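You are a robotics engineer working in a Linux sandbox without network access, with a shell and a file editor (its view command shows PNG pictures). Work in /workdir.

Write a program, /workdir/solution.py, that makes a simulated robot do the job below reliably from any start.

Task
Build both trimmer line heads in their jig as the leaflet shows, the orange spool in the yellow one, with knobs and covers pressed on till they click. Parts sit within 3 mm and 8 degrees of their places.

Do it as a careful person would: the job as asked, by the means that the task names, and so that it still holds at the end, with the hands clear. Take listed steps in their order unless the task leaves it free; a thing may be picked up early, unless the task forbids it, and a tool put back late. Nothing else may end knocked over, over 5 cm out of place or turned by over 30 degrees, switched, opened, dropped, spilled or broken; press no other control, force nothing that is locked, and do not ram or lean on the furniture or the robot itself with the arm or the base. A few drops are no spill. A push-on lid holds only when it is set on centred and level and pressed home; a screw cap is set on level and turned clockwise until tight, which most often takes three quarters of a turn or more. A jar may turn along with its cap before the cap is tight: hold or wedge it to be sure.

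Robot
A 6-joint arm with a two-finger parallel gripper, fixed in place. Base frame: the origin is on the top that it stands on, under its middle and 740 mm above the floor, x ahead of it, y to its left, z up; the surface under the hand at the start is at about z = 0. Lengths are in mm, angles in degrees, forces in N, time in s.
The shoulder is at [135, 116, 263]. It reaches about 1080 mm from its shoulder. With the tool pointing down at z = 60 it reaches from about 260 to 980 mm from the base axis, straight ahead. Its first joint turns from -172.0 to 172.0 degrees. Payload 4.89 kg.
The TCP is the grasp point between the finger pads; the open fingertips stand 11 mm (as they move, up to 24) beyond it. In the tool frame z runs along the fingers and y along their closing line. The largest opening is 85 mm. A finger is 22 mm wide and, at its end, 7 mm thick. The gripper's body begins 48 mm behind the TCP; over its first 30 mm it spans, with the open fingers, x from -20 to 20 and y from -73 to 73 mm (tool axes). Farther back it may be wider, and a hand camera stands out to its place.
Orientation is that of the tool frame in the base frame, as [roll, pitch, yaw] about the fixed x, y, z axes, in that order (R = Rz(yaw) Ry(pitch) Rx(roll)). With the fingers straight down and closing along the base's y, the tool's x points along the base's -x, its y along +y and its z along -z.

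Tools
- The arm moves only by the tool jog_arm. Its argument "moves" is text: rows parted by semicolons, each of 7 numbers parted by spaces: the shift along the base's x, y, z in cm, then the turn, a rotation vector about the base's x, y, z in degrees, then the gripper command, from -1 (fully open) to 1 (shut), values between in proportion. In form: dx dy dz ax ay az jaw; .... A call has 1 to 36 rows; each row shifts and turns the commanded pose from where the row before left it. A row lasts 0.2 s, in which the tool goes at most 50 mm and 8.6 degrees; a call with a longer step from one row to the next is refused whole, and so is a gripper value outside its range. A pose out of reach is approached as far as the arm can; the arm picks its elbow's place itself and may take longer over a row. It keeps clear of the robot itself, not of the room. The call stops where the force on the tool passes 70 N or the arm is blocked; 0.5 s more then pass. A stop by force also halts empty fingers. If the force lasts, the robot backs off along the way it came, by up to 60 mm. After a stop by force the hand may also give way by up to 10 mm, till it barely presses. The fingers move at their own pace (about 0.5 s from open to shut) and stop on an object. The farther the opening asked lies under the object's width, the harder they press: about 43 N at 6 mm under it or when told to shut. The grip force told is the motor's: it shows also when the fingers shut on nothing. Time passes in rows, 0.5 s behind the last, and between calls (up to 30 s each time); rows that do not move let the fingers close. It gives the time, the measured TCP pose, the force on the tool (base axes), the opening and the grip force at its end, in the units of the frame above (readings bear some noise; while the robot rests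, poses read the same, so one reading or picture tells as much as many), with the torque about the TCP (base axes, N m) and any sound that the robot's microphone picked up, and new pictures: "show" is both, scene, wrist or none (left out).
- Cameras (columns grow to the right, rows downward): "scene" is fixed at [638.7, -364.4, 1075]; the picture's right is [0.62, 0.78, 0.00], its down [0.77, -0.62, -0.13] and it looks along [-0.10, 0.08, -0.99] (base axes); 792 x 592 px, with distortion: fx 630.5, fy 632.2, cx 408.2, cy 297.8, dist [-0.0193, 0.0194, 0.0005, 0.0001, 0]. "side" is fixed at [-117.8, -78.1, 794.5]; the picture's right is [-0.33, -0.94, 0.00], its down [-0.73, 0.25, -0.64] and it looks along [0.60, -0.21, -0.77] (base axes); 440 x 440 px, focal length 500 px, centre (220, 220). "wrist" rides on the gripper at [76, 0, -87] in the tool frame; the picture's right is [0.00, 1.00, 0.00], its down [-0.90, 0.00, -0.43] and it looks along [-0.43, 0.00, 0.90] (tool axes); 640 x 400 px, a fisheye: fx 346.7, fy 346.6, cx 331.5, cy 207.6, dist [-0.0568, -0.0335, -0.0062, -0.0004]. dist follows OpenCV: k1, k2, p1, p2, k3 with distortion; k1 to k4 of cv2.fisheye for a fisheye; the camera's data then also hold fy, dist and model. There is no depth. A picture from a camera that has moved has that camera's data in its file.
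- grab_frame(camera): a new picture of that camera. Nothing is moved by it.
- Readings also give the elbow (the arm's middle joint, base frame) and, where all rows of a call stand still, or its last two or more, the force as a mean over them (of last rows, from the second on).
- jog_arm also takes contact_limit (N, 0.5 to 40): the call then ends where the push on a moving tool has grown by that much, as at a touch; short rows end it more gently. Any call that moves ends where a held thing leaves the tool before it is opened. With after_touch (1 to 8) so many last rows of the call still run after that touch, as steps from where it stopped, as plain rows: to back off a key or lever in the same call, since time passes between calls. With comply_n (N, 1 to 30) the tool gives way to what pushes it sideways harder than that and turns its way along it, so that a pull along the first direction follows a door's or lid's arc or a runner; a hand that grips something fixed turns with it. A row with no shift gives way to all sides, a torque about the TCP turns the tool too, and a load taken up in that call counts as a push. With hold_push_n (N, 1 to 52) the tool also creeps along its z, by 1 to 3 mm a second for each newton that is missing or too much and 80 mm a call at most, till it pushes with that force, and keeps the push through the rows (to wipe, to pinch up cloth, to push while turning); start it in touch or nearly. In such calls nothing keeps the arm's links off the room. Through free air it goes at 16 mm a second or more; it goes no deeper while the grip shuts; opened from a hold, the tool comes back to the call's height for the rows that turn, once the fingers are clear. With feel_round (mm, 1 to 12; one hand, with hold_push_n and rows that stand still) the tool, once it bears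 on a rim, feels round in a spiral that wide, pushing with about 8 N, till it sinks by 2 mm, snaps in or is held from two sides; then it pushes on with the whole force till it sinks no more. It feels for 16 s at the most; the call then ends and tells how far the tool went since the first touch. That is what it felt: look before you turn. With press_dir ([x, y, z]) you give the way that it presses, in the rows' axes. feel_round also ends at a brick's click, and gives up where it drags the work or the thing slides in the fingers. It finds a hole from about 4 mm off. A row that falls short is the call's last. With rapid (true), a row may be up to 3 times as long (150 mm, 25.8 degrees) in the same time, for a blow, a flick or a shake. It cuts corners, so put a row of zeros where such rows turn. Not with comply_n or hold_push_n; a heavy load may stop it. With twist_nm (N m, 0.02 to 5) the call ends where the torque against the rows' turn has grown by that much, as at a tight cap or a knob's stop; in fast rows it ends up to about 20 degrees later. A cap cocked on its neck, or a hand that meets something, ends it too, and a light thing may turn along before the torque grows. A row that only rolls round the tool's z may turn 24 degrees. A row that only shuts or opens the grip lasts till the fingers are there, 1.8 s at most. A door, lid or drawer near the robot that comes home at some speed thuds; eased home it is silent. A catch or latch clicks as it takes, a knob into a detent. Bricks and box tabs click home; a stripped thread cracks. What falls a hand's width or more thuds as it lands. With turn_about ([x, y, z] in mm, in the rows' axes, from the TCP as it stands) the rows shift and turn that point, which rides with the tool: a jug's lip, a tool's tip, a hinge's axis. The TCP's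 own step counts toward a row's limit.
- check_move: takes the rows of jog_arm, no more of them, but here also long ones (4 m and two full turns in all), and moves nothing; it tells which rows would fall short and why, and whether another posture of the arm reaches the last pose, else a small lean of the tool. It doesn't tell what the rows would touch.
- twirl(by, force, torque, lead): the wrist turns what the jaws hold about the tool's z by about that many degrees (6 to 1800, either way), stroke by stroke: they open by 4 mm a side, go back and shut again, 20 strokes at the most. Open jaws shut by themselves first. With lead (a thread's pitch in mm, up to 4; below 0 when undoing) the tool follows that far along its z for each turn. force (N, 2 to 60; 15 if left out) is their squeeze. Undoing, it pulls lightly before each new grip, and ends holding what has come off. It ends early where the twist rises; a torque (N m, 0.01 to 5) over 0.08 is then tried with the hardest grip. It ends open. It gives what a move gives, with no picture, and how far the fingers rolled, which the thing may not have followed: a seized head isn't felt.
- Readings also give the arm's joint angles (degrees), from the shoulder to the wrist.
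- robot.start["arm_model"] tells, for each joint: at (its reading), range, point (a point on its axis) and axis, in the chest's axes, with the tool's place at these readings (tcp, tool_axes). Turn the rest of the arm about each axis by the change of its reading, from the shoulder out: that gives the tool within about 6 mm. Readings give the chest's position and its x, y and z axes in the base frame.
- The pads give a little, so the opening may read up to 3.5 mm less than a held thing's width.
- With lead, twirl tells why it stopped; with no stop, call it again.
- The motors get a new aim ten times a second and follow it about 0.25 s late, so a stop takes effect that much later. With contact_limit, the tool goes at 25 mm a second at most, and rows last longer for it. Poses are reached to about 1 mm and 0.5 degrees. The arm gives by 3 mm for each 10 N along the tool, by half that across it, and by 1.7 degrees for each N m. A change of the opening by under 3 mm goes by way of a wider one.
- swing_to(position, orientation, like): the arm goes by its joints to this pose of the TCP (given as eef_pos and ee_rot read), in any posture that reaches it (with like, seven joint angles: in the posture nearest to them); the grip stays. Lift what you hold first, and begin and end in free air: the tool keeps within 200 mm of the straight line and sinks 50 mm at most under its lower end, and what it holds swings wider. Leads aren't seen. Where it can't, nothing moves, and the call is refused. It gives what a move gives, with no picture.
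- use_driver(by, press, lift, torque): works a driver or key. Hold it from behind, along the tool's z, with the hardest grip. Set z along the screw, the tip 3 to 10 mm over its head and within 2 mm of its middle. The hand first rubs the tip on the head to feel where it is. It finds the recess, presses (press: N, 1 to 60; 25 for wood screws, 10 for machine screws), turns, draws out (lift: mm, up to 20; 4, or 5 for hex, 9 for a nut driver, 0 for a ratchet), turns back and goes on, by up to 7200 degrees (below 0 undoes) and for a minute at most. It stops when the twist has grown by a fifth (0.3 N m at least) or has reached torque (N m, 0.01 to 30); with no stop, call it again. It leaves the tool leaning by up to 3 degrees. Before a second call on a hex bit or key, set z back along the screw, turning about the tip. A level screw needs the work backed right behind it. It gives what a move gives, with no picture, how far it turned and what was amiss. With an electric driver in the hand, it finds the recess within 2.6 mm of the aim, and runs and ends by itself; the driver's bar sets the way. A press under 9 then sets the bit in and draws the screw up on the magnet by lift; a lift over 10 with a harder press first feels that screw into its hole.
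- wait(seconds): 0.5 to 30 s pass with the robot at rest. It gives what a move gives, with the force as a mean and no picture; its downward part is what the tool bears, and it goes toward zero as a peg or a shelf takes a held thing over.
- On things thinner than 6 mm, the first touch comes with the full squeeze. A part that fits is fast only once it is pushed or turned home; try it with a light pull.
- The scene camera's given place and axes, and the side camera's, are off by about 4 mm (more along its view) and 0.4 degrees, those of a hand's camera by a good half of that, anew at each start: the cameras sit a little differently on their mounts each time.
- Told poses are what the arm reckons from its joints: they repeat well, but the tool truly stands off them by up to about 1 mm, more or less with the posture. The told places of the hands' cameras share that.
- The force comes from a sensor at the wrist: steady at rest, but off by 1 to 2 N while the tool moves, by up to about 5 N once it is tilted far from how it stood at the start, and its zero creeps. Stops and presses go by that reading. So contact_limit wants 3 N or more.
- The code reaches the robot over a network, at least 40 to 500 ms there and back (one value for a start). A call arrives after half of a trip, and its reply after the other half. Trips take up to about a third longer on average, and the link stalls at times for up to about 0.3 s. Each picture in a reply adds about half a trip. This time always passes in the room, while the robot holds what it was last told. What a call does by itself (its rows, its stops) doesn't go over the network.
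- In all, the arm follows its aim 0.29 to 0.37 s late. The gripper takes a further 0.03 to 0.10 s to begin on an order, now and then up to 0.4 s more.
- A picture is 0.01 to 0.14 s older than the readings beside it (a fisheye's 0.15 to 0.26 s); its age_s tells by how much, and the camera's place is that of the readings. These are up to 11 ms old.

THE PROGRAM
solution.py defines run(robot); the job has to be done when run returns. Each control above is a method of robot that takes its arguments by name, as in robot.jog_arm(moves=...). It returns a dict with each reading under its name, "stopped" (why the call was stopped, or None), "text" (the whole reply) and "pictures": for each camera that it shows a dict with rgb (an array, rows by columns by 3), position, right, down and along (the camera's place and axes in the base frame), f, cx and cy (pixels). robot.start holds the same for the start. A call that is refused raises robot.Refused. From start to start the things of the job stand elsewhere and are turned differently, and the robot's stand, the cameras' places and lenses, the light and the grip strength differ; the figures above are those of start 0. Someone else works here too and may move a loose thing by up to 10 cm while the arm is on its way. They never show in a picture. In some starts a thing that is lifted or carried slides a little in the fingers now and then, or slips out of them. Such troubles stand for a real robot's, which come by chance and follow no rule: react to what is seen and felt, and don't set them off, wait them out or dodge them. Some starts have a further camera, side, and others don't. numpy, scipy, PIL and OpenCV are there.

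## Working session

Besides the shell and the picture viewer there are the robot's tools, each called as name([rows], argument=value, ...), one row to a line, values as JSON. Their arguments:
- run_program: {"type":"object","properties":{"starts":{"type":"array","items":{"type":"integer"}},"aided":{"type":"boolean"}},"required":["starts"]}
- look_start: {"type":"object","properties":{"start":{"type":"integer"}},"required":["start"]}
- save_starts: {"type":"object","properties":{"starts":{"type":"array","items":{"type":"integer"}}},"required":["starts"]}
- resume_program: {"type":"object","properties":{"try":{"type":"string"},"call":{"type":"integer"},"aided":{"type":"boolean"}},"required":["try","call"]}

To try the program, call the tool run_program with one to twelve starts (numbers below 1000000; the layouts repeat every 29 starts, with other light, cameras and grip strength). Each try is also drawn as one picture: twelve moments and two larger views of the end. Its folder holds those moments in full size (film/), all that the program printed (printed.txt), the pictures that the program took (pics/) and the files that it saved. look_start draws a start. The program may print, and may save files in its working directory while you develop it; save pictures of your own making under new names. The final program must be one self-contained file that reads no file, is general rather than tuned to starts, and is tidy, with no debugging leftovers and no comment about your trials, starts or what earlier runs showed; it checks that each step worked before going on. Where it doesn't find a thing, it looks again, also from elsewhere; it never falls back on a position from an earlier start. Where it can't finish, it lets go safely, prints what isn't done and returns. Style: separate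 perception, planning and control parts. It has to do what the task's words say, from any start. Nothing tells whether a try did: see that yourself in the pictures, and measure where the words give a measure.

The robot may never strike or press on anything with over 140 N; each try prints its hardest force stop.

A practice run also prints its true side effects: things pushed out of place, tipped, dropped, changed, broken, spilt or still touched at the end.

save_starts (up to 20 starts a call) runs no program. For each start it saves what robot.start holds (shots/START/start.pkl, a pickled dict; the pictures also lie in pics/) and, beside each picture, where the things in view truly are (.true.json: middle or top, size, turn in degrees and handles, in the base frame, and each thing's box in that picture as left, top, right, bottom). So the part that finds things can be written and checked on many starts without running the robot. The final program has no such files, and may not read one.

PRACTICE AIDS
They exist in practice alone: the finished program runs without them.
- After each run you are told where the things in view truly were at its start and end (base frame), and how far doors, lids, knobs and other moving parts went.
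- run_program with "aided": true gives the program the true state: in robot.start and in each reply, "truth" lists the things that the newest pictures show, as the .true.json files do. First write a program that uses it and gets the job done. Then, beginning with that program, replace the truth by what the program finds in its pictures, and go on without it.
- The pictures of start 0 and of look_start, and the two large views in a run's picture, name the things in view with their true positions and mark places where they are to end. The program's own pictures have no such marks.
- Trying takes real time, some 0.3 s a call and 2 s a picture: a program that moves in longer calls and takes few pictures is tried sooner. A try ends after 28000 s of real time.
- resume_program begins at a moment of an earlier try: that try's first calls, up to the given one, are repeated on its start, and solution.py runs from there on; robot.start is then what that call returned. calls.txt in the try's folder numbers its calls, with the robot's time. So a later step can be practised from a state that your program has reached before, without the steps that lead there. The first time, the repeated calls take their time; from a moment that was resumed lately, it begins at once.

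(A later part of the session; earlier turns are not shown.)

```bash
cd /workdir && cat src/30_control.py src/40_job.py dev/hooks.py
```

```text
# ======================================================================================
# Control
# ======================================================================================

class Arm:
    """Sends paths to the robot, and keeps its newest readings."""

    ROWS_PER_CALL = 36

    def __init__(self, robot):
        self.robot = robot
        self.reading = robot.start
        self.jaw = 1 - 2 * min(self.opening, FULL_OPENING) / FULL_OPENING
        self.mount = inverse(self.tool) @ told_camera(self.reading["pictures"]["wrist"])
        self.sounds = []

    @property
    def tool(self):
        result = pose(self.reading["eef_pos"])
        result[:3, :3] = Rotation.from_euler("xyz", self.reading["ee_rot"], degrees=True).as_matrix()
        return result

    @property
    def opening(self):
        return self.reading["opening"]

    @property
    def force(self):
        return np.array(self.reading.get("mean force", self.reading["force"]))

    def _rows(self, start, poses):
        steps = ([*(goal[:3, 3] - last[:3, 3]) / 10, *turn_between(last, goal), self.jaw]
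                 for last, goal in zip([start, *poses], poses))
        return "; ".join(" ".join(f"{value:.4f}" for value in step) for step in steps)

    def follow(self, poses, **options):
        """Runs one row to each pose. Returns why the arm stopped early, or None."""
        poses = [self.tool, *poses]
        for first in range(1, len(poses), self.ROWS_PER_CALL):
            rows = self._rows(poses[first - 1], poses[first:first + self.ROWS_PER_CALL])
            self.reading = self.robot.jog_arm(moves=rows, **options)
            self.sounds += re.findall("[a-z]+", str(self.reading.get("heard") or ""))
            trace(self, poses[-1], options)  #dev
            if self.reading["stopped"]:
                return self.reading["stopped"]
        return None

    def can_follow(self, poses):
        poses = [self.tool, *poses]
        poses = poses[::int(np.ceil(len(poses) / (self.ROWS_PER_CALL - 1)))] + poses[-1:]
        return "fall short" not in self.robot.check_move(moves=self._rows(poses[0], poses[1:]))["text"]

    def travel(self, poses):
        """Follows a path through free air."""
        stopped = self.follow(poses)
        if stopped:
            raise Trouble(f"the arm stopped on its way: {stopped}")
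        if length(self.tool[:3, 3] - poses[-1][:3, 3]) > 2.0:
            self.follow(straight(self.tool, poses[-1], 20))

    def rise(self, by):
        self.travel(straight(self.tool, shifted(self.tool, by * UP), 12))

    def sink(self, by, limit):
        """Goes straight down until the push has grown by the limit. Returns why it stopped early, or None."""
        return self.follow(straight(self.tool, shifted(self.tool, -by * UP), 3), contact_limit=limit)

    def settle(self, goal, tolerance, point=(0, 0, 0)):
        """Brings a point of the tool frame exactly over its nearby goal.

        Very small steps do not move the arm, so each try goes by way of a short swerve.
        """
        for attempt in range(9):
            miss = length((apply(self.tool, point) - apply(goal, point))[:2])
            turn = turn_between(self.tool, goal)
            slack = 1 + attempt / 10
            note('settle', attempt, (apply(self.tool, point) - apply(goal, point)), turn)  #dev
            if miss < tolerance * slack and length(turn) < 0.45 * slack and abs(self.tool[2, 3] - goal[2, 3]) < 0.9:
                return
            self.travel(straight(self.tool, shifted(goal, (1.8, 1.8, 2.5)), 12) + [goal, goal])

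    def push(self, force, seconds=1.0, **options):
        """Bears down along the tool with that force."""
        return self.follow([self.tool] * int(round(seconds / 0.2)), hold_push_n=force, **options)

    def set_opening(self, opening):
        self.jaw = float(np.clip(1 - 2 * opening / FULL_OPENING, -1, 1))
        self.follow([self.tool])

    def look(self):
        """A picture of the hand camera, taken at rest."""
        self.follow([self.tool], show="wrist")
        return View(self.reading["pictures"]["wrist"], self.tool, self.opening, self.mount)

    def overview(self, camera="scene"):
        return View(self.robot.grab_frame(camera=camera)["pictures"][camera])


# ======================================================================================
# The job
# ======================================================================================

@dataclass(eq=False)
class Step:
    """One part of the leaflet's sequence, and where it goes in its housing's frame."""
    kind: Kind
    colour: str
    head: str           # the colour of the head that it belongs to
    x: float
    seat: float         # height of its foot when home
    mouth: float        # height at which its foot first can meet something
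    play: float         # how closely it has to be centred
    clicks: bool = False

    def __str__(self):
        return f"{self.colour} {self.kind.name}".strip() + f" of the {self.head} head"


def leaflet_steps():
    heads, spools = ("yellow", "red"), ("orange", "green")
    return ([Step(KINDS["housing"], head, head, 0, 0.0, RING_TOP - PLATE_TOP, 0.2) for head in heads]
            + [Step(KINDS["eyelet"], "", head, x, SILL, RIM, 0.25) for head in heads for x in (SLOT_X, -SLOT_X)]
            + [Step(KINDS["spring"], "", head, 0, CUP_FLOOR, POST, 0.4) for head in heads]
            + [Step(KINDS["spool"], colour, head, 0, 7.7, POST, 0.3) for head, colour in zip(heads, spools)]
            + [Step(KINDS["knob"], "", head, 0, 28.0, 47.7, 0.3, clicks=True) for head in heads]
            + [Step(KINDS["cover"], head, head, 0, 26.0, 56.0, 0.3, clicks=True) for head in heads])


class Builder:
    """Carries out the steps, checking each by sight and touch."""

    def __init__(self, robot):
        self.arm = Arm(robot)
        self.room = self.search = None
        self.load = None        # the held part, posed in the tool frame
        self.heads = {}         # the pose of each head's housing

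    def go(self, goal, opening=None):
        arm = self.arm
        if opening is not None:
            arm.jaw = 1 - 2 * opening / FULL_OPENING
        arm.travel(plan_route(self.room, arm.tool, goal, max(arm.opening, opening or 0), self.load))

    # ---- Getting to know the table

    def find_furniture(self):
        """Finds the jig and the leaflet, looking from other places if need be."""
        arm = self.arm
        views = [View(picture, arm.tool if name == "wrist" else None, arm.opening)
                 for name, picture in arm.reading["pictures"].items()]
        for bearing in (-35, 0, -70, 35, None):
            jig = find_jig(views[-3:])
            leaflet = None if jig is None else find_leaflet(views, jig)
            if leaflet is not None:
                return Room(jig, leaflet)
            if bearing is not None:
                arm.rise(max(1.0, 420 - arm.tool[2, 3]))
                arm.travel(traverse(arm.tool, hand_pose(SHOULDER + 430 * heading(bearing) + 160 * UP, bearing + 180), 1))
                views += [arm.look(), arm.overview()]
        raise Trouble("the jig and its leaflet were not found")

    def get_bearings(self):
        """Measures the jig and the hand camera's seat exactly, from views all round the jig."""
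        arm = self.arm
        room = self.room = self.find_furniture()
        overlooks = [hand_pose(apply(room.jig, (0, 0, 170) - 30 * heading(yaw)), yaw_of(room.jig) + yaw) for yaw in range(0, 360, 45)]
        overlooks = np.array(overlooks)[room.clearance(overlooks, FULL_OPENING) > CLEARANCE]
        for tool in overlooks[np.argsort(travel_cost(arm.tool, overlooks))]:
            self.go(tool, FULL_OPENING)
            views = [arm.look()]
            jig = find_jig(views)
            if jig is not None:
                break
        else:
            raise Trouble("the hand camera did not find the jig")
        room.jig = jig
        poses = [tool for tool in calibration_poses(jig) if room.clearance([tool], FULL_OPENING)[0] > CLEARANCE]
        poses.sort(key=unwrapped_yaw)
        for tool in poses[::1 if unwrapped_yaw(arm.tool) < np.mean([unwrapped_yaw(tool) for tool in poses]) else -1]:
            self.go(tool)
            views.append(arm.look())
        room.jig, arm.mount = calibrate(views, jig)
        note('jig', room.jig[:3, 3], yaw_of(room.jig), 'mount', arm.mount[:3, 3], turn_between(np.eye(4), arm.mount))  #dev
        _pickle.dump((room.jig, room.leaflet, arm.mount), open('room.pkl', 'wb'))  #dev
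        self.search = Search(room)
        self.heads = {colour: room.jig @ upright(x, 0, PLATE_TOP) for colour, x in (("yellow", RING_X), ("red", -RING_X))}

    def take_stock(self, view):
        """Enters the parts that the view shows in the list of loose parts."""
        room = self.room
        for part in find_parts(view, room.jig, room.leaflet, view.eye, 1.2 * view.eye[2]):
            rivals = [old for old in room.loose if apart(old.pose, part.pose) < max(old.kind.radius, part.kind.radius) + 5]
            if all(part.grain < 1.2 * old.grain for old in rivals):
                room.loose = [old for old in room.loose if old not in rivals] + [part]
                note('  stock', part, part.pose[:2, 3], part.score, part.grain, truth_near(self.arm, part.pose))  #dev
        self.search.note(view)

    def locate(self, step):
        """A loose part for the step; the table is searched until one is known."""
        for _ in range(24):
            parts = [part for part in self.room.loose if part.kind is step.kind and part.colour == step.colour]
            if parts:
                return min(parts, key=lambda part: apart(part.pose, self.heads[step.head]) - 600 * part.score)
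            self.go(self.search.next_viewpoint(self.arm.tool), FULL_OPENING)
            self.take_stock(self.arm.look())
        raise Trouble("the part was not found")

    def forget(self, part, view):
        """The part is not where it was thought to be."""
        self.room.loose.remove(part)
        self.search.suspect(part.pose[:3, 3])
        self.take_stock(view)

    # ---- Taking a part

    def choose_grasp(self, part):
        for grasp in plan_grasps(self.room, part, self.arm.tool)[:8]:
            try:
                route = plan_route(self.room, self.arm.tool, grasp.hover(part), grasp.opening)
            except Trouble:
                continue
            if self.arm.can_follow(route + [grasp.tool(part)]):
                note('grasp', part, grasp)  #dev
                return grasp
        raise Trouble(f"the {part} is out of the hand's reach")

    def take(self, part):
        """Looks at the part from above and from close by, then grips and lifts it. Returns the grasp."""
        arm, kind = self.arm, part.kind
        grasp = self.choose_grasp(part)
        self.go(plan_overlook(self.room, part, grasp.hover(part), grasp.opening), grasp.opening)
        above = arm.look()
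        found = recognise(above, kind, part.pose[:3, 3], 12)
        note('above', found, found and (found.pose[:3, 3], yaw_of(found.pose), found.score), truth_near(arm, part.pose))  #dev
        if not found or found.colour != part.colour or found.score < 0.55:
            self.forget(part, above)
            raise Trouble(f"the {part} is not where it was seen")
        self.take_stock(above)
        self.room.loose = [old for old in self.room.loose if apart(old.pose, found.pose) > kind.radius + 5] + [found]
        part = found
        grasp = self.choose_grasp(part)
        self.go(grasp.hover(part), grasp.opening)
        near = arm.look()
        frame, score = scan(near, kind.shape, [part.pose], 2.0)
        note('near', frame[:3, 3], score, truth_near(arm, part.pose))  #dev
        if score < 0.4:
            self.forget(part, near)
            raise Trouble(f"the {part} has moved")
        part.pose = fit([above, near], kind.shape, part.pose, ON_TABLE_TWO_VIEWS, widths=(4, 3, 2, 1.5, 1.5))
        note('two', part.pose[:3, 3], yaw_of(part.pose))  #dev
        arm.settle(grasp.hover(part), 0.6)
        stopped = arm.sink(arm.tool[2, 3] - grasp.tool(part)[2, 3], 5)
        if stopped:
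            arm.rise(30)
            self.forget(part, arm.look())
            raise Trouble(f"the fingers met something on the way to the {part}")
        arm.set_opening(0)
        self.room.loose.remove(part)
        if abs(arm.opening - grasp.width) > 3:
            arm.set_opening(grasp.opening)
            arm.rise(30)
            self.search.suspect(part.pose[:3, 3])
            raise Trouble(f"the fingers did not close on the {part}")
        held = inverse(arm.tool) @ part.pose
        note('held', held[:3, 3], yaw_of(held))  #dev
        held[1, 3] = 0.0
        self.load = Part(kind, part.colour, held)
        self.check_load(arm.look())  #dev
        arm.rise(12)
        return grasp

    def check_load(self, view):
        """Measures how the held part sits in the hand."""
        load, shape = self.load, self.load.kind.shape
        expected = view.tool @ load.pose
        frame, score = scan(view, shape, [expected], 1.0)
        frame = fit([view], shape, frame, (1, 1, 0.01, 0.01, 0.01, 3))
        free = fit([view], shape, frame, ANY_WAY)  #dev
        rel = lambda f: ((inverse(view.tool) @ f)[:3, 3] - load.pose[:3, 3], turn_between(load.pose, inverse(view.tool) @ f))  #dev
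        note('load', load, score, 'flat', *rel(frame), 'free', *rel(free), 'at', frame[:3, 3], truth_near(self.arm, frame, 8))  #dev
        load.pose = inverse(view.tool) @ frame

    def set_down(self):
        """Stands the held part on a free place of the table."""
        arm, load = self.arm, self.load
        tool = plan_set_down(self.room, load, arm.tool, arm.opening, table_test(arm.overview()))
        self.go(shifted(tool, 8 * UP))
        arm.sink(20, 4)
        part = Part(load.kind, load.colour, upright(*(arm.tool @ load.pose)[:2, 3], yaw=yaw_of(arm.tool @ load.pose)), 1.0, 0.5)
        self.let_go()
        self.room.loose.append(part)

    def let_go(self):
        arm, kind = self.arm, self.load.kind
        self.load = None
        arm.set_opening(arm.opening + 8)
        arm.rise(kind.height - kind.grip_height + 6)

    # ---- Putting a part in

    def seat_pose(self, step):
        return self.heads[step.head] @ upright(step.x, 0, step.seat)

    def tool_over(self, step, height, near):
        """The tool pose, turned about like near, that holds the part upright over its seat at that height."""
        seat, load = shifted(self.seat_pose(step), (height - step.seat) * UP), self.load
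        turn = yaw_of(near @ load.pose) - yaw_of(seat)
        turn -= wrap(turn, 180) if step.kind.keyed else 0
        return seat @ pose(turn=(0, 0, turn)) @ inverse(load.pose)

    def put_in(self, step):
        arm, room = self.arm, self.room
        seat = self.seat_pose(step)
        yaws = (0, 180) if not step.kind.keyed else (yaw_of(arm.tool) - yaw_of(arm.tool @ self.load.pose) + np.array([0, 180]))
        tools = np.array([self.tool_over(step, step.mouth + 4, hand_pose(seat[:3, 3], yaw_of(seat) + yaw)) for yaw in yaws])
        self.go(tools[np.argmin(travel_cost(arm.tool, tools) + 100 * ~arm_posture(tools)[0])])
        for attempt in range(4):
            view = arm.look()
            self.check_load(view)
            blockers = [(step.kind.shape, view.tool @ self.load.pose)] + [(part.kind.shape, part.pose) for part in room.placed if part.kind.name != "housing"]  #dev
            if step.kind.name == "housing": note('target', fit([view], JIG, room.jig, blockers=blockers)[:3, 3] - room.jig[:3, 3])  #dev
            else: note('target', fit([view], HOUSING, self.heads[step.head], blockers=blockers)[:3, 3] - self.heads[step.head][:3, 3])  #dev
            arm.settle(self.tool_over(step, step.mouth + 2, arm.tool), step.play, self.load.pose[:3, 3])
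            arm.sink(step.mouth + 2 - step.seat + 2, 7)
            short = (arm.tool @ self.load.pose)[2, 3] - seat[2, 3]
            note('INSERT', step, attempt, 'short', short, 'off', (arm.tool @ self.load.pose)[:2, 3] - seat[:2, 3], truth_near(arm, seat, 8))  #dev
            if short < step.mouth - step.seat - 2.5:
                for force in ((12, 20, 30, 40) if step.clicks else (12,)):
                    arm.clicked = False
                    arm.push(force, 1.6)
                    note('  push', force, 'foot', (arm.tool @ self.load.pose)[2, 3] - self.heads[step.head][2, 3], arm.clicked)  #dev
                    if arm.clicked:
                        note(arm.reading['text'])  #dev
                        break
                short = (arm.tool @ self.load.pose)[2, 3] - seat[2, 3]
                if short < 1.5 or step.clicks:
                    break
            arm.travel(straight(arm.tool, self.tool_over(step, step.mouth + 4, arm.tool), 8))
        else:
            raise Trouble("it does not go into its seat")
        part = Part(step.kind, step.colour, arm.tool @ self.load.pose)
        self.let_go()
        view = arm.look()
        blockers = [(other.kind.shape, other.pose) for other in room.placed]
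        turn = wrap(yaw_of(part.pose) - yaw_of(seat), 180) if step.kind.keyed else 0.0
        part.pose = fit([view], step.kind.shape, (seat if not step.clicks else upright(*seat[:2, 3], part.pose[2, 3])) @ pose(turn=(0, 0, turn)), blockers=blockers)
        note('PLACED', step, (inverse(seat) @ part.pose)[:3, 3], yaw_of(inverse(seat) @ part.pose), likeness(view, step.kind.shape, part.pose, blockers=blockers), truth_near(arm, seat, 8))  #dev
        room.placed.append(part)
        if step.kind.name == "housing":
            self.heads[step.head] = part.pose

    def carry_out(self, step):
        for _ in range(8):
            try:
                note('=====', step)  #dev
                if not self.take(self.locate(step)).direct:
                    self.set_down()
                    continue
                self.put_in(step)
                return
            except Trouble as trouble:
                note('TROUBLE', trouble)  #dev
                print(f"{step}: {trouble}")
                if self.load:
                    self.arm.look()  #dev
                    if self.arm.opening < 3:
                        self.search.suspect(self.arm.tool[:3, 3])
                        self.load = None
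                    else:
                        self.set_down()
        raise Trouble("too many tries")


def run(robot):
    builder, steps = Builder(robot), leaflet_steps()
    try:
        builder.get_bearings()
        while steps:
            builder.carry_out(steps[0])
            steps.pop(0)
        builder.arm.rise(80)
    except Trouble as trouble:
        print(f"Stopped: {trouble}. Not done: {', '.join(map(str, steps))}.")
import time as _time, pickle as _pickle
_F = open('log.txt', 'w')
np.set_printoptions(precision=2, suppress=True, linewidth=200)
_N = [0, 0]
def note(*a): print(*[('%.2f' % x if isinstance(x, float) else x) for x in a], file=_F, flush=True)
_SKIP = ('text','pictures','truth','clock','eef_pos','ee_rot','force','mean force','ft_torque','opening','grasp_force','joint angles','elbow','chest position','chest axes','stopped')
def trace(arm, goal, options):
    r = arm.reading; _N[0] += 1
    extra = {k: str(v)[:150] for k, v in r.items() if k not in _SKIP and v is not None and 'joints allow' not in k and 'stopped in' not in k}
    if r.get('pictures'):
        _N[1] += 1; extra['pic'] = _N[1]
        with open('views.pkl', 'ab') as f: _pickle.dump((_N[1], arm.tool, arm.opening, arm.mount, r.get('truth'), r['pictures']['wrist']['position']), f)
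    note('   >', r['clock'], r['eef_pos'], r['ee_rot'], 'F', r.get('mean force', r['force']), 'o', r['opening'], r['grasp_force'],
         {k: v for k, v in options.items() if k != 'show'} or '', (r['stopped'] or '')[:110], extra or '')
def truth_near(arm, frame, within=30):
    return [(t['name'], t['centre'], t['yaw'], t['tilt'], t['foot_top_z']) for t in arm.reading.get('truth') or []
            if np.hypot(*(np.array(t['centre'][:2]) - frame[:2, 3])) < within]
```

View /workdir/start0/pics/000_scene.png

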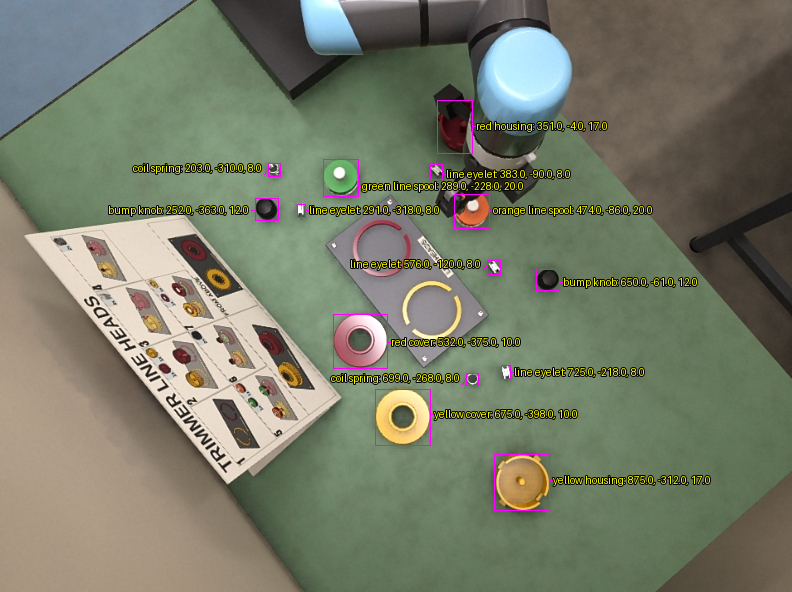

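```bash
cd /workdir && ls runs/ && ls runs/011_start15 && grep -v '^   >' runs/011_start15/log.txt | grep -v '^settle' | cut -c1-260 | tail -90
```

```text
003_start10
004_start29
005_start29
006_start29
007_start29
008_start29
008_start3
009_start29
009_start3
010_start18
011_start14
011_start15
011_start16
011_start19
calls.txt
film
film.png
log.txt
pics
printed.txt
room.pkl
solution.py
views.pkl
grasp green spool Grasp(yaw=0, lean=0, width=20.0, direct=True)
near [ 240.08 -487.19   -0.  ] 0.02 []
TROUBLE the green spool has moved
===== green spool of the red head
  stock green spool [ 209.83 -427.77] 0.74 0.77 [('green line spool', [210.0, -429.0, 20.0], 145.0, 0, [0.0, 40.0])]
  stock knob [ 211.37 -367.73] 0.84 0.78 [('bump knob', [211.0, -368.0, 12.0], -60.0, 0, [0.0, 24.0])]
  stock knob [  94.31 -194.25] 0.43 1.10 []
grasp green spool Grasp(yaw=60, lean=0, width=20.0, direct=True)
above green spool (array([ 209.42, -427.87,   -0.  ]), np.float64(-2.2214043536438366), 0.7324653635465197) [('green line spool', [210.0, -429.0, 20.0], 145.0, 0, [0.0, 40.0])]
  stock green spool [ 209.41 -427.88] 0.73 0.66 [('green line spool', [210.0, -429.0, 20.0], 145.0, 0, [0.0, 40.0])]
  stock knob [ 210.75 -367.36] 0.85 0.67 [('bump knob', [211.0, -368.0, 12.0], -60.0, 0, [0.0, 24.0])]
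grasp green spool Grasp(yaw=75, lean=0, width=20.0, direct=True)
near [ 209.42 -427.87   -0.  ] 0.79 [('green line spool', [210.0, -429.0, 20.0], 145.0, 0, [0.0, 40.0])]
two [ 209.55 -427.89    0.09] 0.48
held [ 1.06 -0.19 48.1 ] 74.32
load green spool 0.75 flat [-0.19 -0.92  0.  ] [ 0.  0. -0.] free [-0.11 -0.93  0.06] [ 0.1  0.2 -0. ] at [ 208.8  -427.89    0.09] [('green line spool', [210.0, -429.0, 20.0], 146.0, 0, [0.0, 40.0])]
load green spool 0.41 flat [-1.52  0.5   0.  ] [0. 0. 0.] free [-1.43  0.47  0.02] [0.07 0.22 0.  ] at [ 430.02 -249.57   41.99] [('coil spring', [433.0, -251.0, 22.0], -134.0, 0, [14.0, 30.0]), ('red housing', [432.0, -250.0, 27.0], -179.0, 0, [10.0, 44.0]), 
target [ 0.05  0.04 -0.  ]
INSERT green spool of the red head 0 short 0.10 off [-0.4  -0.93] [('coil spring', [433.0, -251.0, 22.0], -134.0, 0, [14.0, 30.0]), ('red housing', [432.0, -250.0, 27.0], -179.0, 0, [10.0, 44.0]), ('green line spool', [432.0, -251.0, 38.0], 72.0, 0, [18.0, 58.
  push 12 foot 7.70 False
PLACED green spool of the red head [-0.16 -0.3  -0.  ] 0.14 [0.43] [('coil spring', [433.0, -251.0, 22.0], -134.0, 0, [14.0, 30.0]), ('red housing', [432.0, -250.0, 27.0], -179.0, 0, [10.0, 44.0]), ('green line spool', [433.0, -251.0, 38.0], 72.0, 0, [18.0, 58
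===== knob of the yellow head
grasp knob Grasp(yaw=0, lean=0, width=33.0, direct=True)
above knob (array([ 873.43, -277.32,   -0.  ]), np.float64(-3.403520669649566), 0.8679185255130001) [('bump knob', [874.0, -279.0, 12.0], -176.0, 0, [0.0, 24.0])]
  stock knob [ 873.41 -277.31] 0.87 0.61 [('bump knob', [874.0, -279.0, 12.0], -176.0, 0, [0.0, 24.0])]
grasp knob Grasp(yaw=0, lean=0, width=33.0, direct=True)
near [ 873.43 -277.32   -0.  ] 0.70 [('bump knob', [874.0, -279.0, 12.0], -176.0, 0, [0.0, 24.0])]
two [ 873.47 -277.41   -0.52] -4.00
held [ 0.62 -0.29 29.92] 4.20
load knob 0.58 flat [ 0.04 -0.55 -0.  ] [-0. -0.  0.] free [ 0.19 -0.45 -0.37] [-0.4  -0.45  0.  ] at [ 873.5  -277.15   -0.52] [('bump knob', [874.0, -278.0, 12.0], -176.0, 0, [0.0, 24.0])]
load knob 0.30 flat [ 0.52 -0.28 -0.  ] [-0.  0.  0.] free [ 1.05 -0.27 -0.51] [-0.31  1.26  0.  ] at [ 568.12 -247.57   61.98] [('yellow housing', [569.0, -250.0, 27.0], 0.0, 0, [10.0, 44.0]), ('orange line spool', [569.0, -250.0, 38.0], 45.0, 0, [18.0, 58.0]
target [ 0.38 -0.01 -0.  ]
INSERT knob of the yellow head 0 short 5.19 off [ 0.12 -0.29] [('yellow housing', [569.0, -250.0, 27.0], 0.0, 0, [10.0, 44.0]), ('orange line spool', [568.0, -250.0, 38.0], 45.0, 1, [17.0, 59.0]), ('coil spring', [569.0, -251.0, 22.0], -171.0, 0, [14.0, 30.0])
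  push 12 foot 32.69 False
  push 20 foot 24.49 False
  push 30 foot 22.39 False
  push 40 foot 22.29 False
PLACED knob of the yellow head [-0.71  0.04 -5.71] -0.25 [0.39] [('yellow housing', [569.0, -250.0, 27.0], 0.0, 0, [10.0, 44.0]), ('orange line spool', [568.0, -250.0, 38.0], 50.0, 0, [18.0, 58.0]), ('coil spring', [569.0, -251.0, 22.0], -170.0, 0, [14.0, 30.0
===== knob of the red head
grasp knob Grasp(yaw=0, lean=0, width=33.0, direct=True)
above knob (array([ 211.39, -366.93,    0.  ]), np.float64(3.9460309747920777), 0.9017087202010484) [('bump knob', [211.0, -368.0, 12.0], -60.0, 0, [0.0, 24.0])]
  stock knob [ 211.4  -366.93] 0.90 0.61 [('bump knob', [211.0, -368.0, 12.0], -60.0, 0, [0.0, 24.0])]
grasp knob Grasp(yaw=0, lean=0, width=33.0, direct=True)
near [ 210.89 -366.93    0.  ] 0.79 [('bump knob', [211.0, -368.0, 12.0], -60.0, 0, [0.0, 24.0])]
two [ 211.38 -366.95    0.22] 7.21
held [-0.12  0.21 29.98] -6.91
load knob 0.66 flat [-0.21 -0.53  0.  ] [ 0.  0. -0.] free [-0.03 -0.88  0.14] [ 1.24  1.42 -0.  ] at [ 211.16 -366.22    0.22] [('bump knob', [211.0, -367.0, 12.0], -60.0, 0, [0.0, 24.0])]
load knob 0.32 flat [ 0.44 -0.03  0.  ] [-0. -0. -0.] free [0.45 0.19 0.21] [-1.07  1.36 -0.  ] at [ 432.2  -249.49   62.32] [('coil spring', [433.0, -251.0, 22.0], -134.0, 0, [14.0, 30.0]), ('red housing', [432.0, -250.0, 27.0], -179.0, 0, [10.0, 44.0]), ('gr
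target [-0.01  0.2  -0.  ]
INSERT knob of the red head 0 short 16.82 off [ 0.27 -0.22] [('coil spring', [432.0, -250.0, 22.0], -134.0, 0, [14.0, 30.0]), ('red housing', [432.0, -250.0, 27.0], -179.0, 0, [10.0, 44.0]), ('green line spool', [432.0, -250.0, 38.0], 72.0, 0, [18.0, 58.0]), (
  push 12 foot 33.32 False
  push 20 foot 26.82 False
  push 30 foot 22.42 False
  push 40 foot 22.32 False
PLACED knob of the red head [-0.24  0.46 -5.68] -0.54 [0.35] [('coil spring', [433.0, -251.0, 22.0], -134.0, 0, [14.0, 30.0]), ('red housing', [432.0, -250.0, 27.0], -179.0, 0, [10.0, 44.0]), ('green line spool', [432.0, -251.0, 38.0], 72.0, 0, [18.0, 58.0]), 
===== yellow cover of the yellow head
grasp yellow cover Grasp(yaw=0, lean=0, width=47.0, direct=True)
above yellow cover (array([594.75, -97.46,  -0.  ]), np.float64(3.19653223295594), 0.7676582058258241) [('yellow cover', [596.0, -99.0, 10.0], 103.0, 0, [0.0, 19.0])]
  stock yellow cover [594.74 -97.43] 0.77 0.59 [('yellow cover', [596.0, -99.0, 10.0], 103.0, 0, [0.0, 19.0])]
grasp yellow cover Grasp(yaw=0, lean=0, width=47.0, direct=True)
near [594.25 -97.96  -0.  ] 0.74 [('yellow cover', [596.0, -99.0, 10.0], 103.0, 0, [0.0, 19.0])]
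two [594.8  -97.63   0.18] 2.68
held [-0.15  0.43 29.22] -2.98
load yellow cover 0.68 flat [ 0.21 -0.77  0.  ] [-0.   -0.    0.01] free [ 0.5  -0.71 -0.34] [-0.33 -0.01  0.01] at [595.02 -96.43   0.19] [('yellow cover', [596.0, -97.0, 10.0], 103.0, 0, [0.0, 19.0])]
load yellow cover 0.46 flat [ 0.16  0.05 -0.  ] [-0.  0. -0.] free [0.17 0.04 0.01] [-0.01  0.06 -0.  ] at [ 567.42 -248.63   71.39] [('yellow housing', [569.0, -250.0, 27.0], 0.0, 0, [10.0, 44.0]), ('orange line spool', [568.0, -250.0, 38.0], 50.0, 0, [18.0, 
target [ 0.24 -0.26 -0.  ]
INSERT yellow cover of the yellow head 0 short 3.99 off [0.47 0.31] [('yellow housing', [569.0, -250.0, 27.0], 0.0, 0, [10.0, 44.0]), ('orange line spool', [568.0, -250.0, 38.0], 50.0, 0, [18.0, 58.0]), ('coil spring', [569.0, -250.0, 22.0], -170.0, 0, [14.0, 
  push 12 foot 29.99 False
  push 20 foot 29.59 False
  push 30 foot 28.99 False
  push 40 foot 28.89 False
PLACED yellow cover of the yellow head [-0.37 -0.    2.89] -4.63 [0.36] [('yellow housing', [569.0, -250.0, 27.0], 0.0, 0, [10.0, 44.0]), ('orange line spool', [568.0, -250.0, 38.0], 50.0, 0, [18.0, 58.0]), ('coil spring', [569.0, -251.0, 22.0], -170.0, 0, [14
===== red cover of the red head
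grasp red cover Grasp(yaw=15, lean=0, width=47.0, direct=True)
above red cover (array([ 401.31, -390.26,    0.  ]), np.float64(0.010197568833875782), 0.7844407439618397) [('red cover', [402.0, -391.0, 10.0], -96.0, 0, [0.0, 19.0])]
  stock red cover [ 401.23 -390.28] 0.79 0.59 [('red cover', [402.0, -391.0, 10.0], -96.0, 0, [0.0, 19.0])]
  stock eyelet [ 329.49 -460.14] 0.47 0.68 []
grasp red cover Grasp(yaw=30, lean=0, width=47.0, direct=True)
near [ 401.31 -390.26    0.  ] 0.76 [('red cover', [402.0, -391.0, 10.0], -96.0, 0, [0.0, 19.0])]
two [ 401.25 -390.2     0.21] 0.62
held [ 0.11 -0.1  29.69] 29.38
load red cover 0.72 flat [-0.03 -1.13  0.  ] [0. 0. 0.] free [-0.01 -1.15 -0.04] [ 0.25  0.28 -0.  ] at [ 400.71 -389.32    0.21] [('red cover', [401.0, -391.0, 10.0], -96.0, 0, [0.0, 19.0])]
load red cover 0.48 flat [-0.57  0.49 -0.  ] [ 0.  0. -0.] free [-0.21  0.5  -0.6 ] [-0.02  0.57 -0.01] at [ 430.85 -250.07   70.51] [('coil spring', [433.0, -251.0, 22.0], -134.0, 0, [14.0, 30.0]), ('red housing', [432.0, -250.0, 27.0], -179.0, 0, [10.0, 44.0
target [ 0.18  0.33 -0.  ]
INSERT red cover of the red head 0 short 3.81 off [0.12 0.51] [('coil spring', [432.0, -251.0, 22.0], -134.0, 0, [14.0, 30.0]), ('red housing', [432.0, -250.0, 27.0], -179.0, 0, [10.0, 44.0]), ('green line spool', [432.0, -250.0, 38.0], 72.0, 0, [18.0, 58.0]),
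  push 12 foot 28.41 False
  push 20 foot 28.21 False
  push 30 foot 28.11 False
  push 40 foot 28.11 False
PLACED red cover of the red head [-0.71  0.11  2.11] -2.83 [0.41] [('coil spring', [433.0, -251.0, 22.0], -135.0, 0, [14.0, 30.0]), ('red housing', [432.0, -250.0, 27.0], -180.0, 0, [10.0, 44.0]), ('green line spool', [432.0, -251.0, 38.0], 72.0, 0, [18.0, 58.
```

```bash
cd /workdir && for r in runs/011_start15 runs/011_start14; do echo == $r; grep -n -B3 -A3 "heard" $r/log.txt | cut -c1-330 | grep -v '^--' | head -90; done
```

```text
== runs/011_start15
507-settle 7 [0.52 0.31 0.19] [-0.   0.1  0. ]
508-   > 405.90 [566.1, -250.1, 89.8] [-180.0, 0.0, 0.2] F [-0.1, 0.1, -0.3] o 34.80 25.00   
509-settle 8 [-0.18 -0.49 -0.11] [-0.   0.1  0. ]
510:   > 408.10 [566.4, -249.9, 73.4] [-180.0, 0.0, 0.2] F [-0.2, 0.3, 0.6] o 34.80 24.60 {'contact_limit': 7} stopped in row 8: the force on the tool changed by as much as was asked; the commanded pose now lies on the ro {'heard': 'snap'}
511-INSERT knob of the yellow head 0 short 5.19 off [ 0.12 -0.29] [('yellow housing', [569.0, -250.0, 27.0], 0.0, 0, [10.0, 44.0]), ('orange line spool', [568.0, -250.0, 38.0], 45.0, 1, [17.0, 59.0]), ('coil spring', [569.0, -251.0, 22.0], -171.0, 0, [14.0, 30.0]), ('bump knob', [568.0, -250.0, 56.0], -176.0, 1, [44.0, 69.0])]
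512-   > 410.30 [567.2, -250.2, 72.9] [179.9, -0.1, 0.2] F [-1.09, 1.0, 11.05] o 34.80 24.30 {'hold_push_n': 12}  
513-  push 12 foot 32.69 False
517-  push 30 foot 22.39 False
518-   > 417.10 [568.0, -250.6, 62.5] [179.9, -0.3, 0.3] F [-3.7, 6.14, 38.45] o 34.30 25.00 {'hold_push_n': 40}  
519-  push 40 foot 22.29 False
520:   > 418.90 [567.8, -250.3, 61.9] [179.9, -0.3, 0.3] F [-0.39, 0.06, 1.0] o 42.50 0.10   {'heard': 'pop'}
521-   > 420.10 [565.5, -249.4, 69.8] [179.9, 0.4, 0.3] F [-0.1, 0.0, -0.9] o 42.50 0.10   
522-   > 421.00 [568.5, -251.1, 86.0] [179.9, -0.4, 0.3] F [-0.2, -0.1, -0.5] o 42.50 0.10   
523-   > 421.90 [568.5, -251.2, 85.9] [179.9, -0.3, 0.3] F [-0.15, 0.04, -0.43] o 42.50 0.00   {'pic': 71}
561-settle 7 [-0.23  0.28 -0.38] [-0.  0.  0.]
562-   > 448.60 [431.6, -250.2, 85.1] [-179.9, 0.0, 0.3] F [0.0, 0.1, -0.6] o 34.80 24.90 {'contact_limit': 7} stopped in row 4: the force on the tool changed by as much as was asked; the commanded pose now lies on the ro 
563-INSERT knob of the red head 0 short 16.82 off [ 0.27 -0.22] [('coil spring', [432.0, -250.0, 22.0], -134.0, 0, [14.0, 30.0]), ('red housing', [432.0, -250.0, 27.0], -179.0, 0, [10.0, 44.0]), ('green line spool', [432.0, -250.0, 38.0], 72.0, 0, [18.0, 58.0]), ('bump knob', [431.0, -250.0, 67.0], -60.0, 4, [53.0, 81.0])]
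564:   > 450.90 [431.5, -249.8, 73.6] [-179.9, 0.0, 0.3] F [-0.34, 1.04, 6.93] o 34.80 24.70 {'hold_push_n': 12}  {'heard': 'snap'}
565-  push 12 foot 33.32 False
566-   > 453.20 [431.9, -249.9, 67.1] [-180.0, -0.1, 0.3] F [-0.31, 0.77, 14.06] o 34.80 25.30 {'hold_push_n': 20}  
567-  push 20 foot 26.82 False
569-  push 30 foot 22.42 False
570-   > 457.70 [432.4, -250.5, 62.6] [179.9, -0.2, 0.3] F [-3.17, 4.59, 38.41] o 34.80 24.90 {'hold_push_n': 40}  
571-  push 40 foot 22.32 False
572:   > 459.70 [432.3, -250.3, 63.0] [179.9, -0.2, 0.3] F [-0.16, 0.2, 0.25] o 42.90 0.00   {'heard': 'pop'}
573-   > 460.80 [430.8, -249.1, 71.6] [-179.8, 0.1, 0.3] F [-0.1, -0.3, -0.5] o 42.90 0.20   
574-   > 461.60 [432.9, -250.9, 87.5] [179.9, -0.3, 0.3] F [-0.1, -0.2, -0.5] o 42.90 0.00   
575-   > 462.50 [432.6, -250.6, 87.2] [179.9, -0.2, 0.3] F [-0.02, -0.24, -0.37] o 42.90 0.10   {'pic': 76}
609-settle 5 [-0.57 -0.04 -0.41] [0.1 0.4 0. ]
610-   > 484.80 [567.9, -249.6, 98.2] [-179.8, 0.5, 0.2] F [0.3, 0.1, -0.9] o 46.40 24.70   
611-settle 6 [0.42 0.01 0.69] [ 0.  -0.4  0. ]
612:   > 487.90 [567.9, -249.3, 69.5] [-179.8, 0.4, 0.2] F [-0.1, 0.5, 1.0] o 46.40 25.10 {'contact_limit': 7} stopped in row 12: the force on the tool changed by as much as was asked; the commanded pose now lies on the r {'heard': 'snap'}
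613-INSERT yellow cover of the yellow head 0 short 3.99 off [0.47 0.31] [('yellow housing', [569.0, -250.0, 27.0], 0.0, 0, [10.0, 44.0]), ('orange line spool', [568.0, -250.0, 38.0], 50.0, 0, [18.0, 58.0]), ('coil spring', [569.0, -250.0, 22.0], -170.0, 0, [14.0, 30.0]), ('bump knob', [568.0, -250.0, 56.0], -170.0, 0, [44.0, 68.
614-   > 490.10 [568.1, -249.4, 69.5] [-179.8, 0.4, 0.2] F [-2.69, 2.32, 10.59] o 46.40 25.20 {'hold_push_n': 12}  
615-  push 12 foot 29.99 False
650-settle 0 [-0.58 -0.69  2.21] [-0.   0.2 -0. ]
651-   > 518.20 [431.6, -250.0, 97.6] [-179.8, -0.1, 0.8] F [-0.1, 0.3, -0.7] o 47.50 24.50   
652-settle 1 [-0.28  0.11 -0.39] [-0.   0.2 -0. ]
653:   > 521.40 [432.0, -249.6, 69.8] [-179.8, -0.1, 0.8] F [-0.3, 0.1, 0.3] o 47.50 25.20 {'contact_limit': 7} stopped in row 12: the force on the tool changed by as much as was asked; the commanded pose now lies on the r {'heard': 'snap'}
654-INSERT red cover of the red head 0 short 3.81 off [0.12 0.51] [('coil spring', [432.0, -251.0, 22.0], -134.0, 0, [14.0, 30.0]), ('red housing', [432.0, -250.0, 27.0], -179.0, 0, [10.0, 44.0]), ('green line spool', [432.0, -250.0, 38.0], 72.0, 0, [18.0, 58.0]), ('bump knob', [432.0, -250.0, 56.0], -60.0, 0, [44.0, 68.0]), ('r
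655-   > 523.60 [432.2, -249.6, 68.4] [-179.9, -0.2, 0.9] F [-1.85, 2.36, 10.52] o 47.50 24.10 {'hold_push_n': 12}  
656-  push 12 foot 28.41 False
== runs/011_start14
495-settle 4 [ 0.54 -0.19  0.37] [0.3 0.3 0. ]
496-   > 450.40 [617.9, -300.5, 88.8] [-179.8, 0.2, 0.3] F [-0.2, 0.0, 0.2] o 34.80 23.80   
497-settle 5 [-0.01  0.16 -0.05] [-0.2 -0.2 -0. ]
498:   > 452.70 [618.1, -300.4, 73.0] [-179.8, 0.2, 0.3] F [0.0, -0.2, 1.5] o 34.80 24.40 {'contact_limit': 7} stopped in row 8: the force on the tool changed by as much as was asked; the commanded pose now lies on the ro {'heard': 'snap'}
499-INSERT knob of the yellow head 0 short 5.85 off [0.19 0.26] [('yellow housing', [618.0, -300.0, 27.0], 0.0, 0, [10.0, 44.0]), ('coil spring', [619.0, -300.0, 22.0], 173.0, 0, [14.0, 30.0]), ('orange line spool', [618.0, -300.0, 38.0], 28.0, 0, [18.0, 58.0]), ('bump knob', [618.0, -300.0, 56.0], 174.0, 0, [44.0, 68.0])]
500-   > 455.20 [618.5, -300.8, 72.8] [-179.9, 0.1, 0.3] F [-1.64, 1.26, 10.72] o 34.80 24.80 {'hold_push_n': 12}  
501-  push 12 foot 33.65 False
505-  push 30 foot 24.16 False
506-   > 462.60 [619.5, -300.9, 63.1] [-180.0, -0.2, 0.3] F [-4.56, 4.58, 38.7] o 34.00 22.80 {'hold_push_n': 40}  
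507-  push 40 foot 23.96 False
508:   > 464.70 [619.5, -300.8, 63.5] [-180.0, -0.2, 0.3] F [0.0, 0.0, 0.38] o 42.00 0.00   {'heard': 'pop'}
509-   > 466.00 [617.4, -300.1, 70.3] [180.0, 0.3, 0.3] F [0.0, 0.0, -0.1] o 42.00 0.00   
510-   > 467.10 [620.1, -300.9, 87.3] [-180.0, -0.2, 0.3] F [-0.1, -0.1, -0.1] o 42.00 0.10   
511-   > 468.20 [620.1, -300.9, 87.2] [-180.0, -0.2, 0.3] F [-0.05, -0.08, -0.3] o 42.00 0.10   {'pic': 69}
535-settle 0 [-0.12 -0.64  2.74] [-0.  -0.2 -0. ]
536-   > 489.90 [482.1, -299.9, 88.7] [179.6, -0.5, -0.6] F [0.0, 0.0, 0.1] o 34.80 24.10   
537-settle 1 [-0.07  0.2  -0.36] [0.1 0.3 0. ]
538:   > 492.30 [482.2, -300.2, 73.2] [179.6, -0.5, -0.6] F [0.0, -0.1, 1.0] o 34.80 24.80 {'contact_limit': 7} stopped in row 8: the force on the tool changed by as much as was asked; the commanded pose now lies on the ro {'heard': 'snap'}
539-INSERT knob of the red head 0 short 5.84 off [ 0.03 -0.1 ] [('red housing', [482.0, -300.0, 27.0], 0.0, 0, [10.0, 44.0]), ('coil spring', [482.0, -300.0, 22.0], 106.0, 0, [14.0, 30.0]), ('green line spool', [482.0, -300.0, 38.0], -73.0, 0, [18.0, 58.0]), ('bump knob', [482.0, -300.0, 56.0], -6.0, 0, [44.0, 68.0])]
540-   > 494.70 [482.7, -300.7, 73.0] [179.6, -0.5, -0.6] F [-1.83, 1.93, 10.8] o 34.80 25.20 {'hold_push_n': 12}  
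541-  push 12 foot 33.64 False
545-  push 30 foot 23.95 False
546-   > 502.20 [483.3, -300.9, 63.2] [179.5, -0.7, -0.6] F [-4.63, 5.05, 38.37] o 34.00 25.40 {'hold_push_n': 40}  
547-  push 40 foot 23.85 False
548:   > 504.40 [483.3, -300.8, 63.5] [179.6, -0.5, -0.6] F [-0.05, 0.01, 0.42] o 42.00 0.00   {'heard': 'pop'}
549-   > 505.70 [482.1, -300.0, 71.6] [179.6, -0.5, -0.6] F [-0.3, 0.0, -0.1] o 42.00 0.10   
550-   > 506.80 [483.2, -300.9, 87.3] [179.6, -0.5, -0.6] F [0.0, -0.2, -0.3] o 42.00 0.10   
551-   > 507.90 [483.2, -300.9, 87.1] [179.6, -0.5, -0.6] F [-0.15, -0.17, -0.06] o 42.00 0.10   {'pic': 74}
587-settle 3 [ 0.28  0.29 -0.22] [-0.1  0.2 -0. ]
588-   > 538.10 [618.2, -300.7, 98.4] [-179.7, 0.1, 0.2] F [0.0, 0.5, -0.3] o 48.00 24.80   
589-settle 4 [-0.09 -0.01  0.07] [-0.1 -0.3 -0. ]
590:   > 541.50 [618.0, -300.4, 69.5] [-179.7, 0.1, 0.2] F [-1.1, 0.4, -0.2] o 48.00 25.10 {'contact_limit': 7} stopped in row 12: the force on the tool changed by as much as was asked; the commanded pose now lies on the r {'heard': 'snap'}
591-INSERT yellow cover of the yellow head 0 short 3.17 off [-0.29  0.29] [('yellow housing', [619.0, -300.0, 27.0], 0.0, 0, [10.0, 44.0]), ('coil spring', [619.0, -300.0, 22.0], 171.0, 0, [14.0, 30.0]), ('orange line spool', [618.0, -301.0, 38.0], 23.0, 0, [18.0, 58.0]), ('bump knob', [618.0, -301.0, 56.0], 167.0, 0, [44.0, 68.
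592-   > 544.00 [617.9, -300.3, 69.3] [-179.8, 0.0, 0.2] F [-4.23, 2.76, 11.1] o 48.00 24.40 {'hold_push_n': 12}  
593-  push 12 foot 28.98 False
629-settle 1 [-0.11 -0.36 -0.17] [0.2 0.2 0. ]
630-   > 578.60 [481.8, -300.0, 98.7] [179.8, 0.2, -0.7] F [-0.2, 0.0, -0.4] o 47.20 24.80   
631-settle 2 [-0.07  0.24  0.72] [ 0.2 -0.3  0. ]
632:   > 581.90 [482.2, -300.3, 69.5] [179.9, 0.2, -0.7] F [0.3, -0.1, 1.1] o 47.20 24.30 {'contact_limit': 7} stopped in row 12: the force on the tool changed by as much as was asked; the commanded pose now lies on the r {'heard': 'snap'}
633-INSERT red cover of the red head 0 short 3.52 off [ 0.33 -0.01] [('red housing', [482.0, -300.0, 27.0], 0.0, 0, [10.0, 44.0]), ('coil spring', [482.0, -301.0, 22.0], 105.0, 0, [14.0, 30.0]), ('green line spool', [483.0, -301.0, 38.0], -79.0, 0, [18.0, 58.0]), ('bump knob', [483.0, -301.0, 56.0], -13.0, 0, [44.0, 68.0]), ('re
634-   > 584.40 [482.3, -300.4, 69.4] [179.8, 0.1, -0.8] F [-1.75, 2.06, 10.54] o 46.80 25.20 {'hold_push_n': 12}  
635-  push 12 foot 29.42 False
```

```bash
cd /workdir && ls start0 start0/pics shots | head -60; ls *.png dev/*.png 2>/dev/null | head -50
```

```text
shots:
0
1
10
11
12
13
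14
15
16
17
18
19
2
20
21
22
23
24
25
26
27
28
29
3
30
31
32
33
34
35
36
37
38
39
4
5
6
7
8
9

start0:
pics

start0/pics:
000_scene.json
000_scene.png
000_side.json
000_side.png
000_wrist.json
000_wrist.png
```

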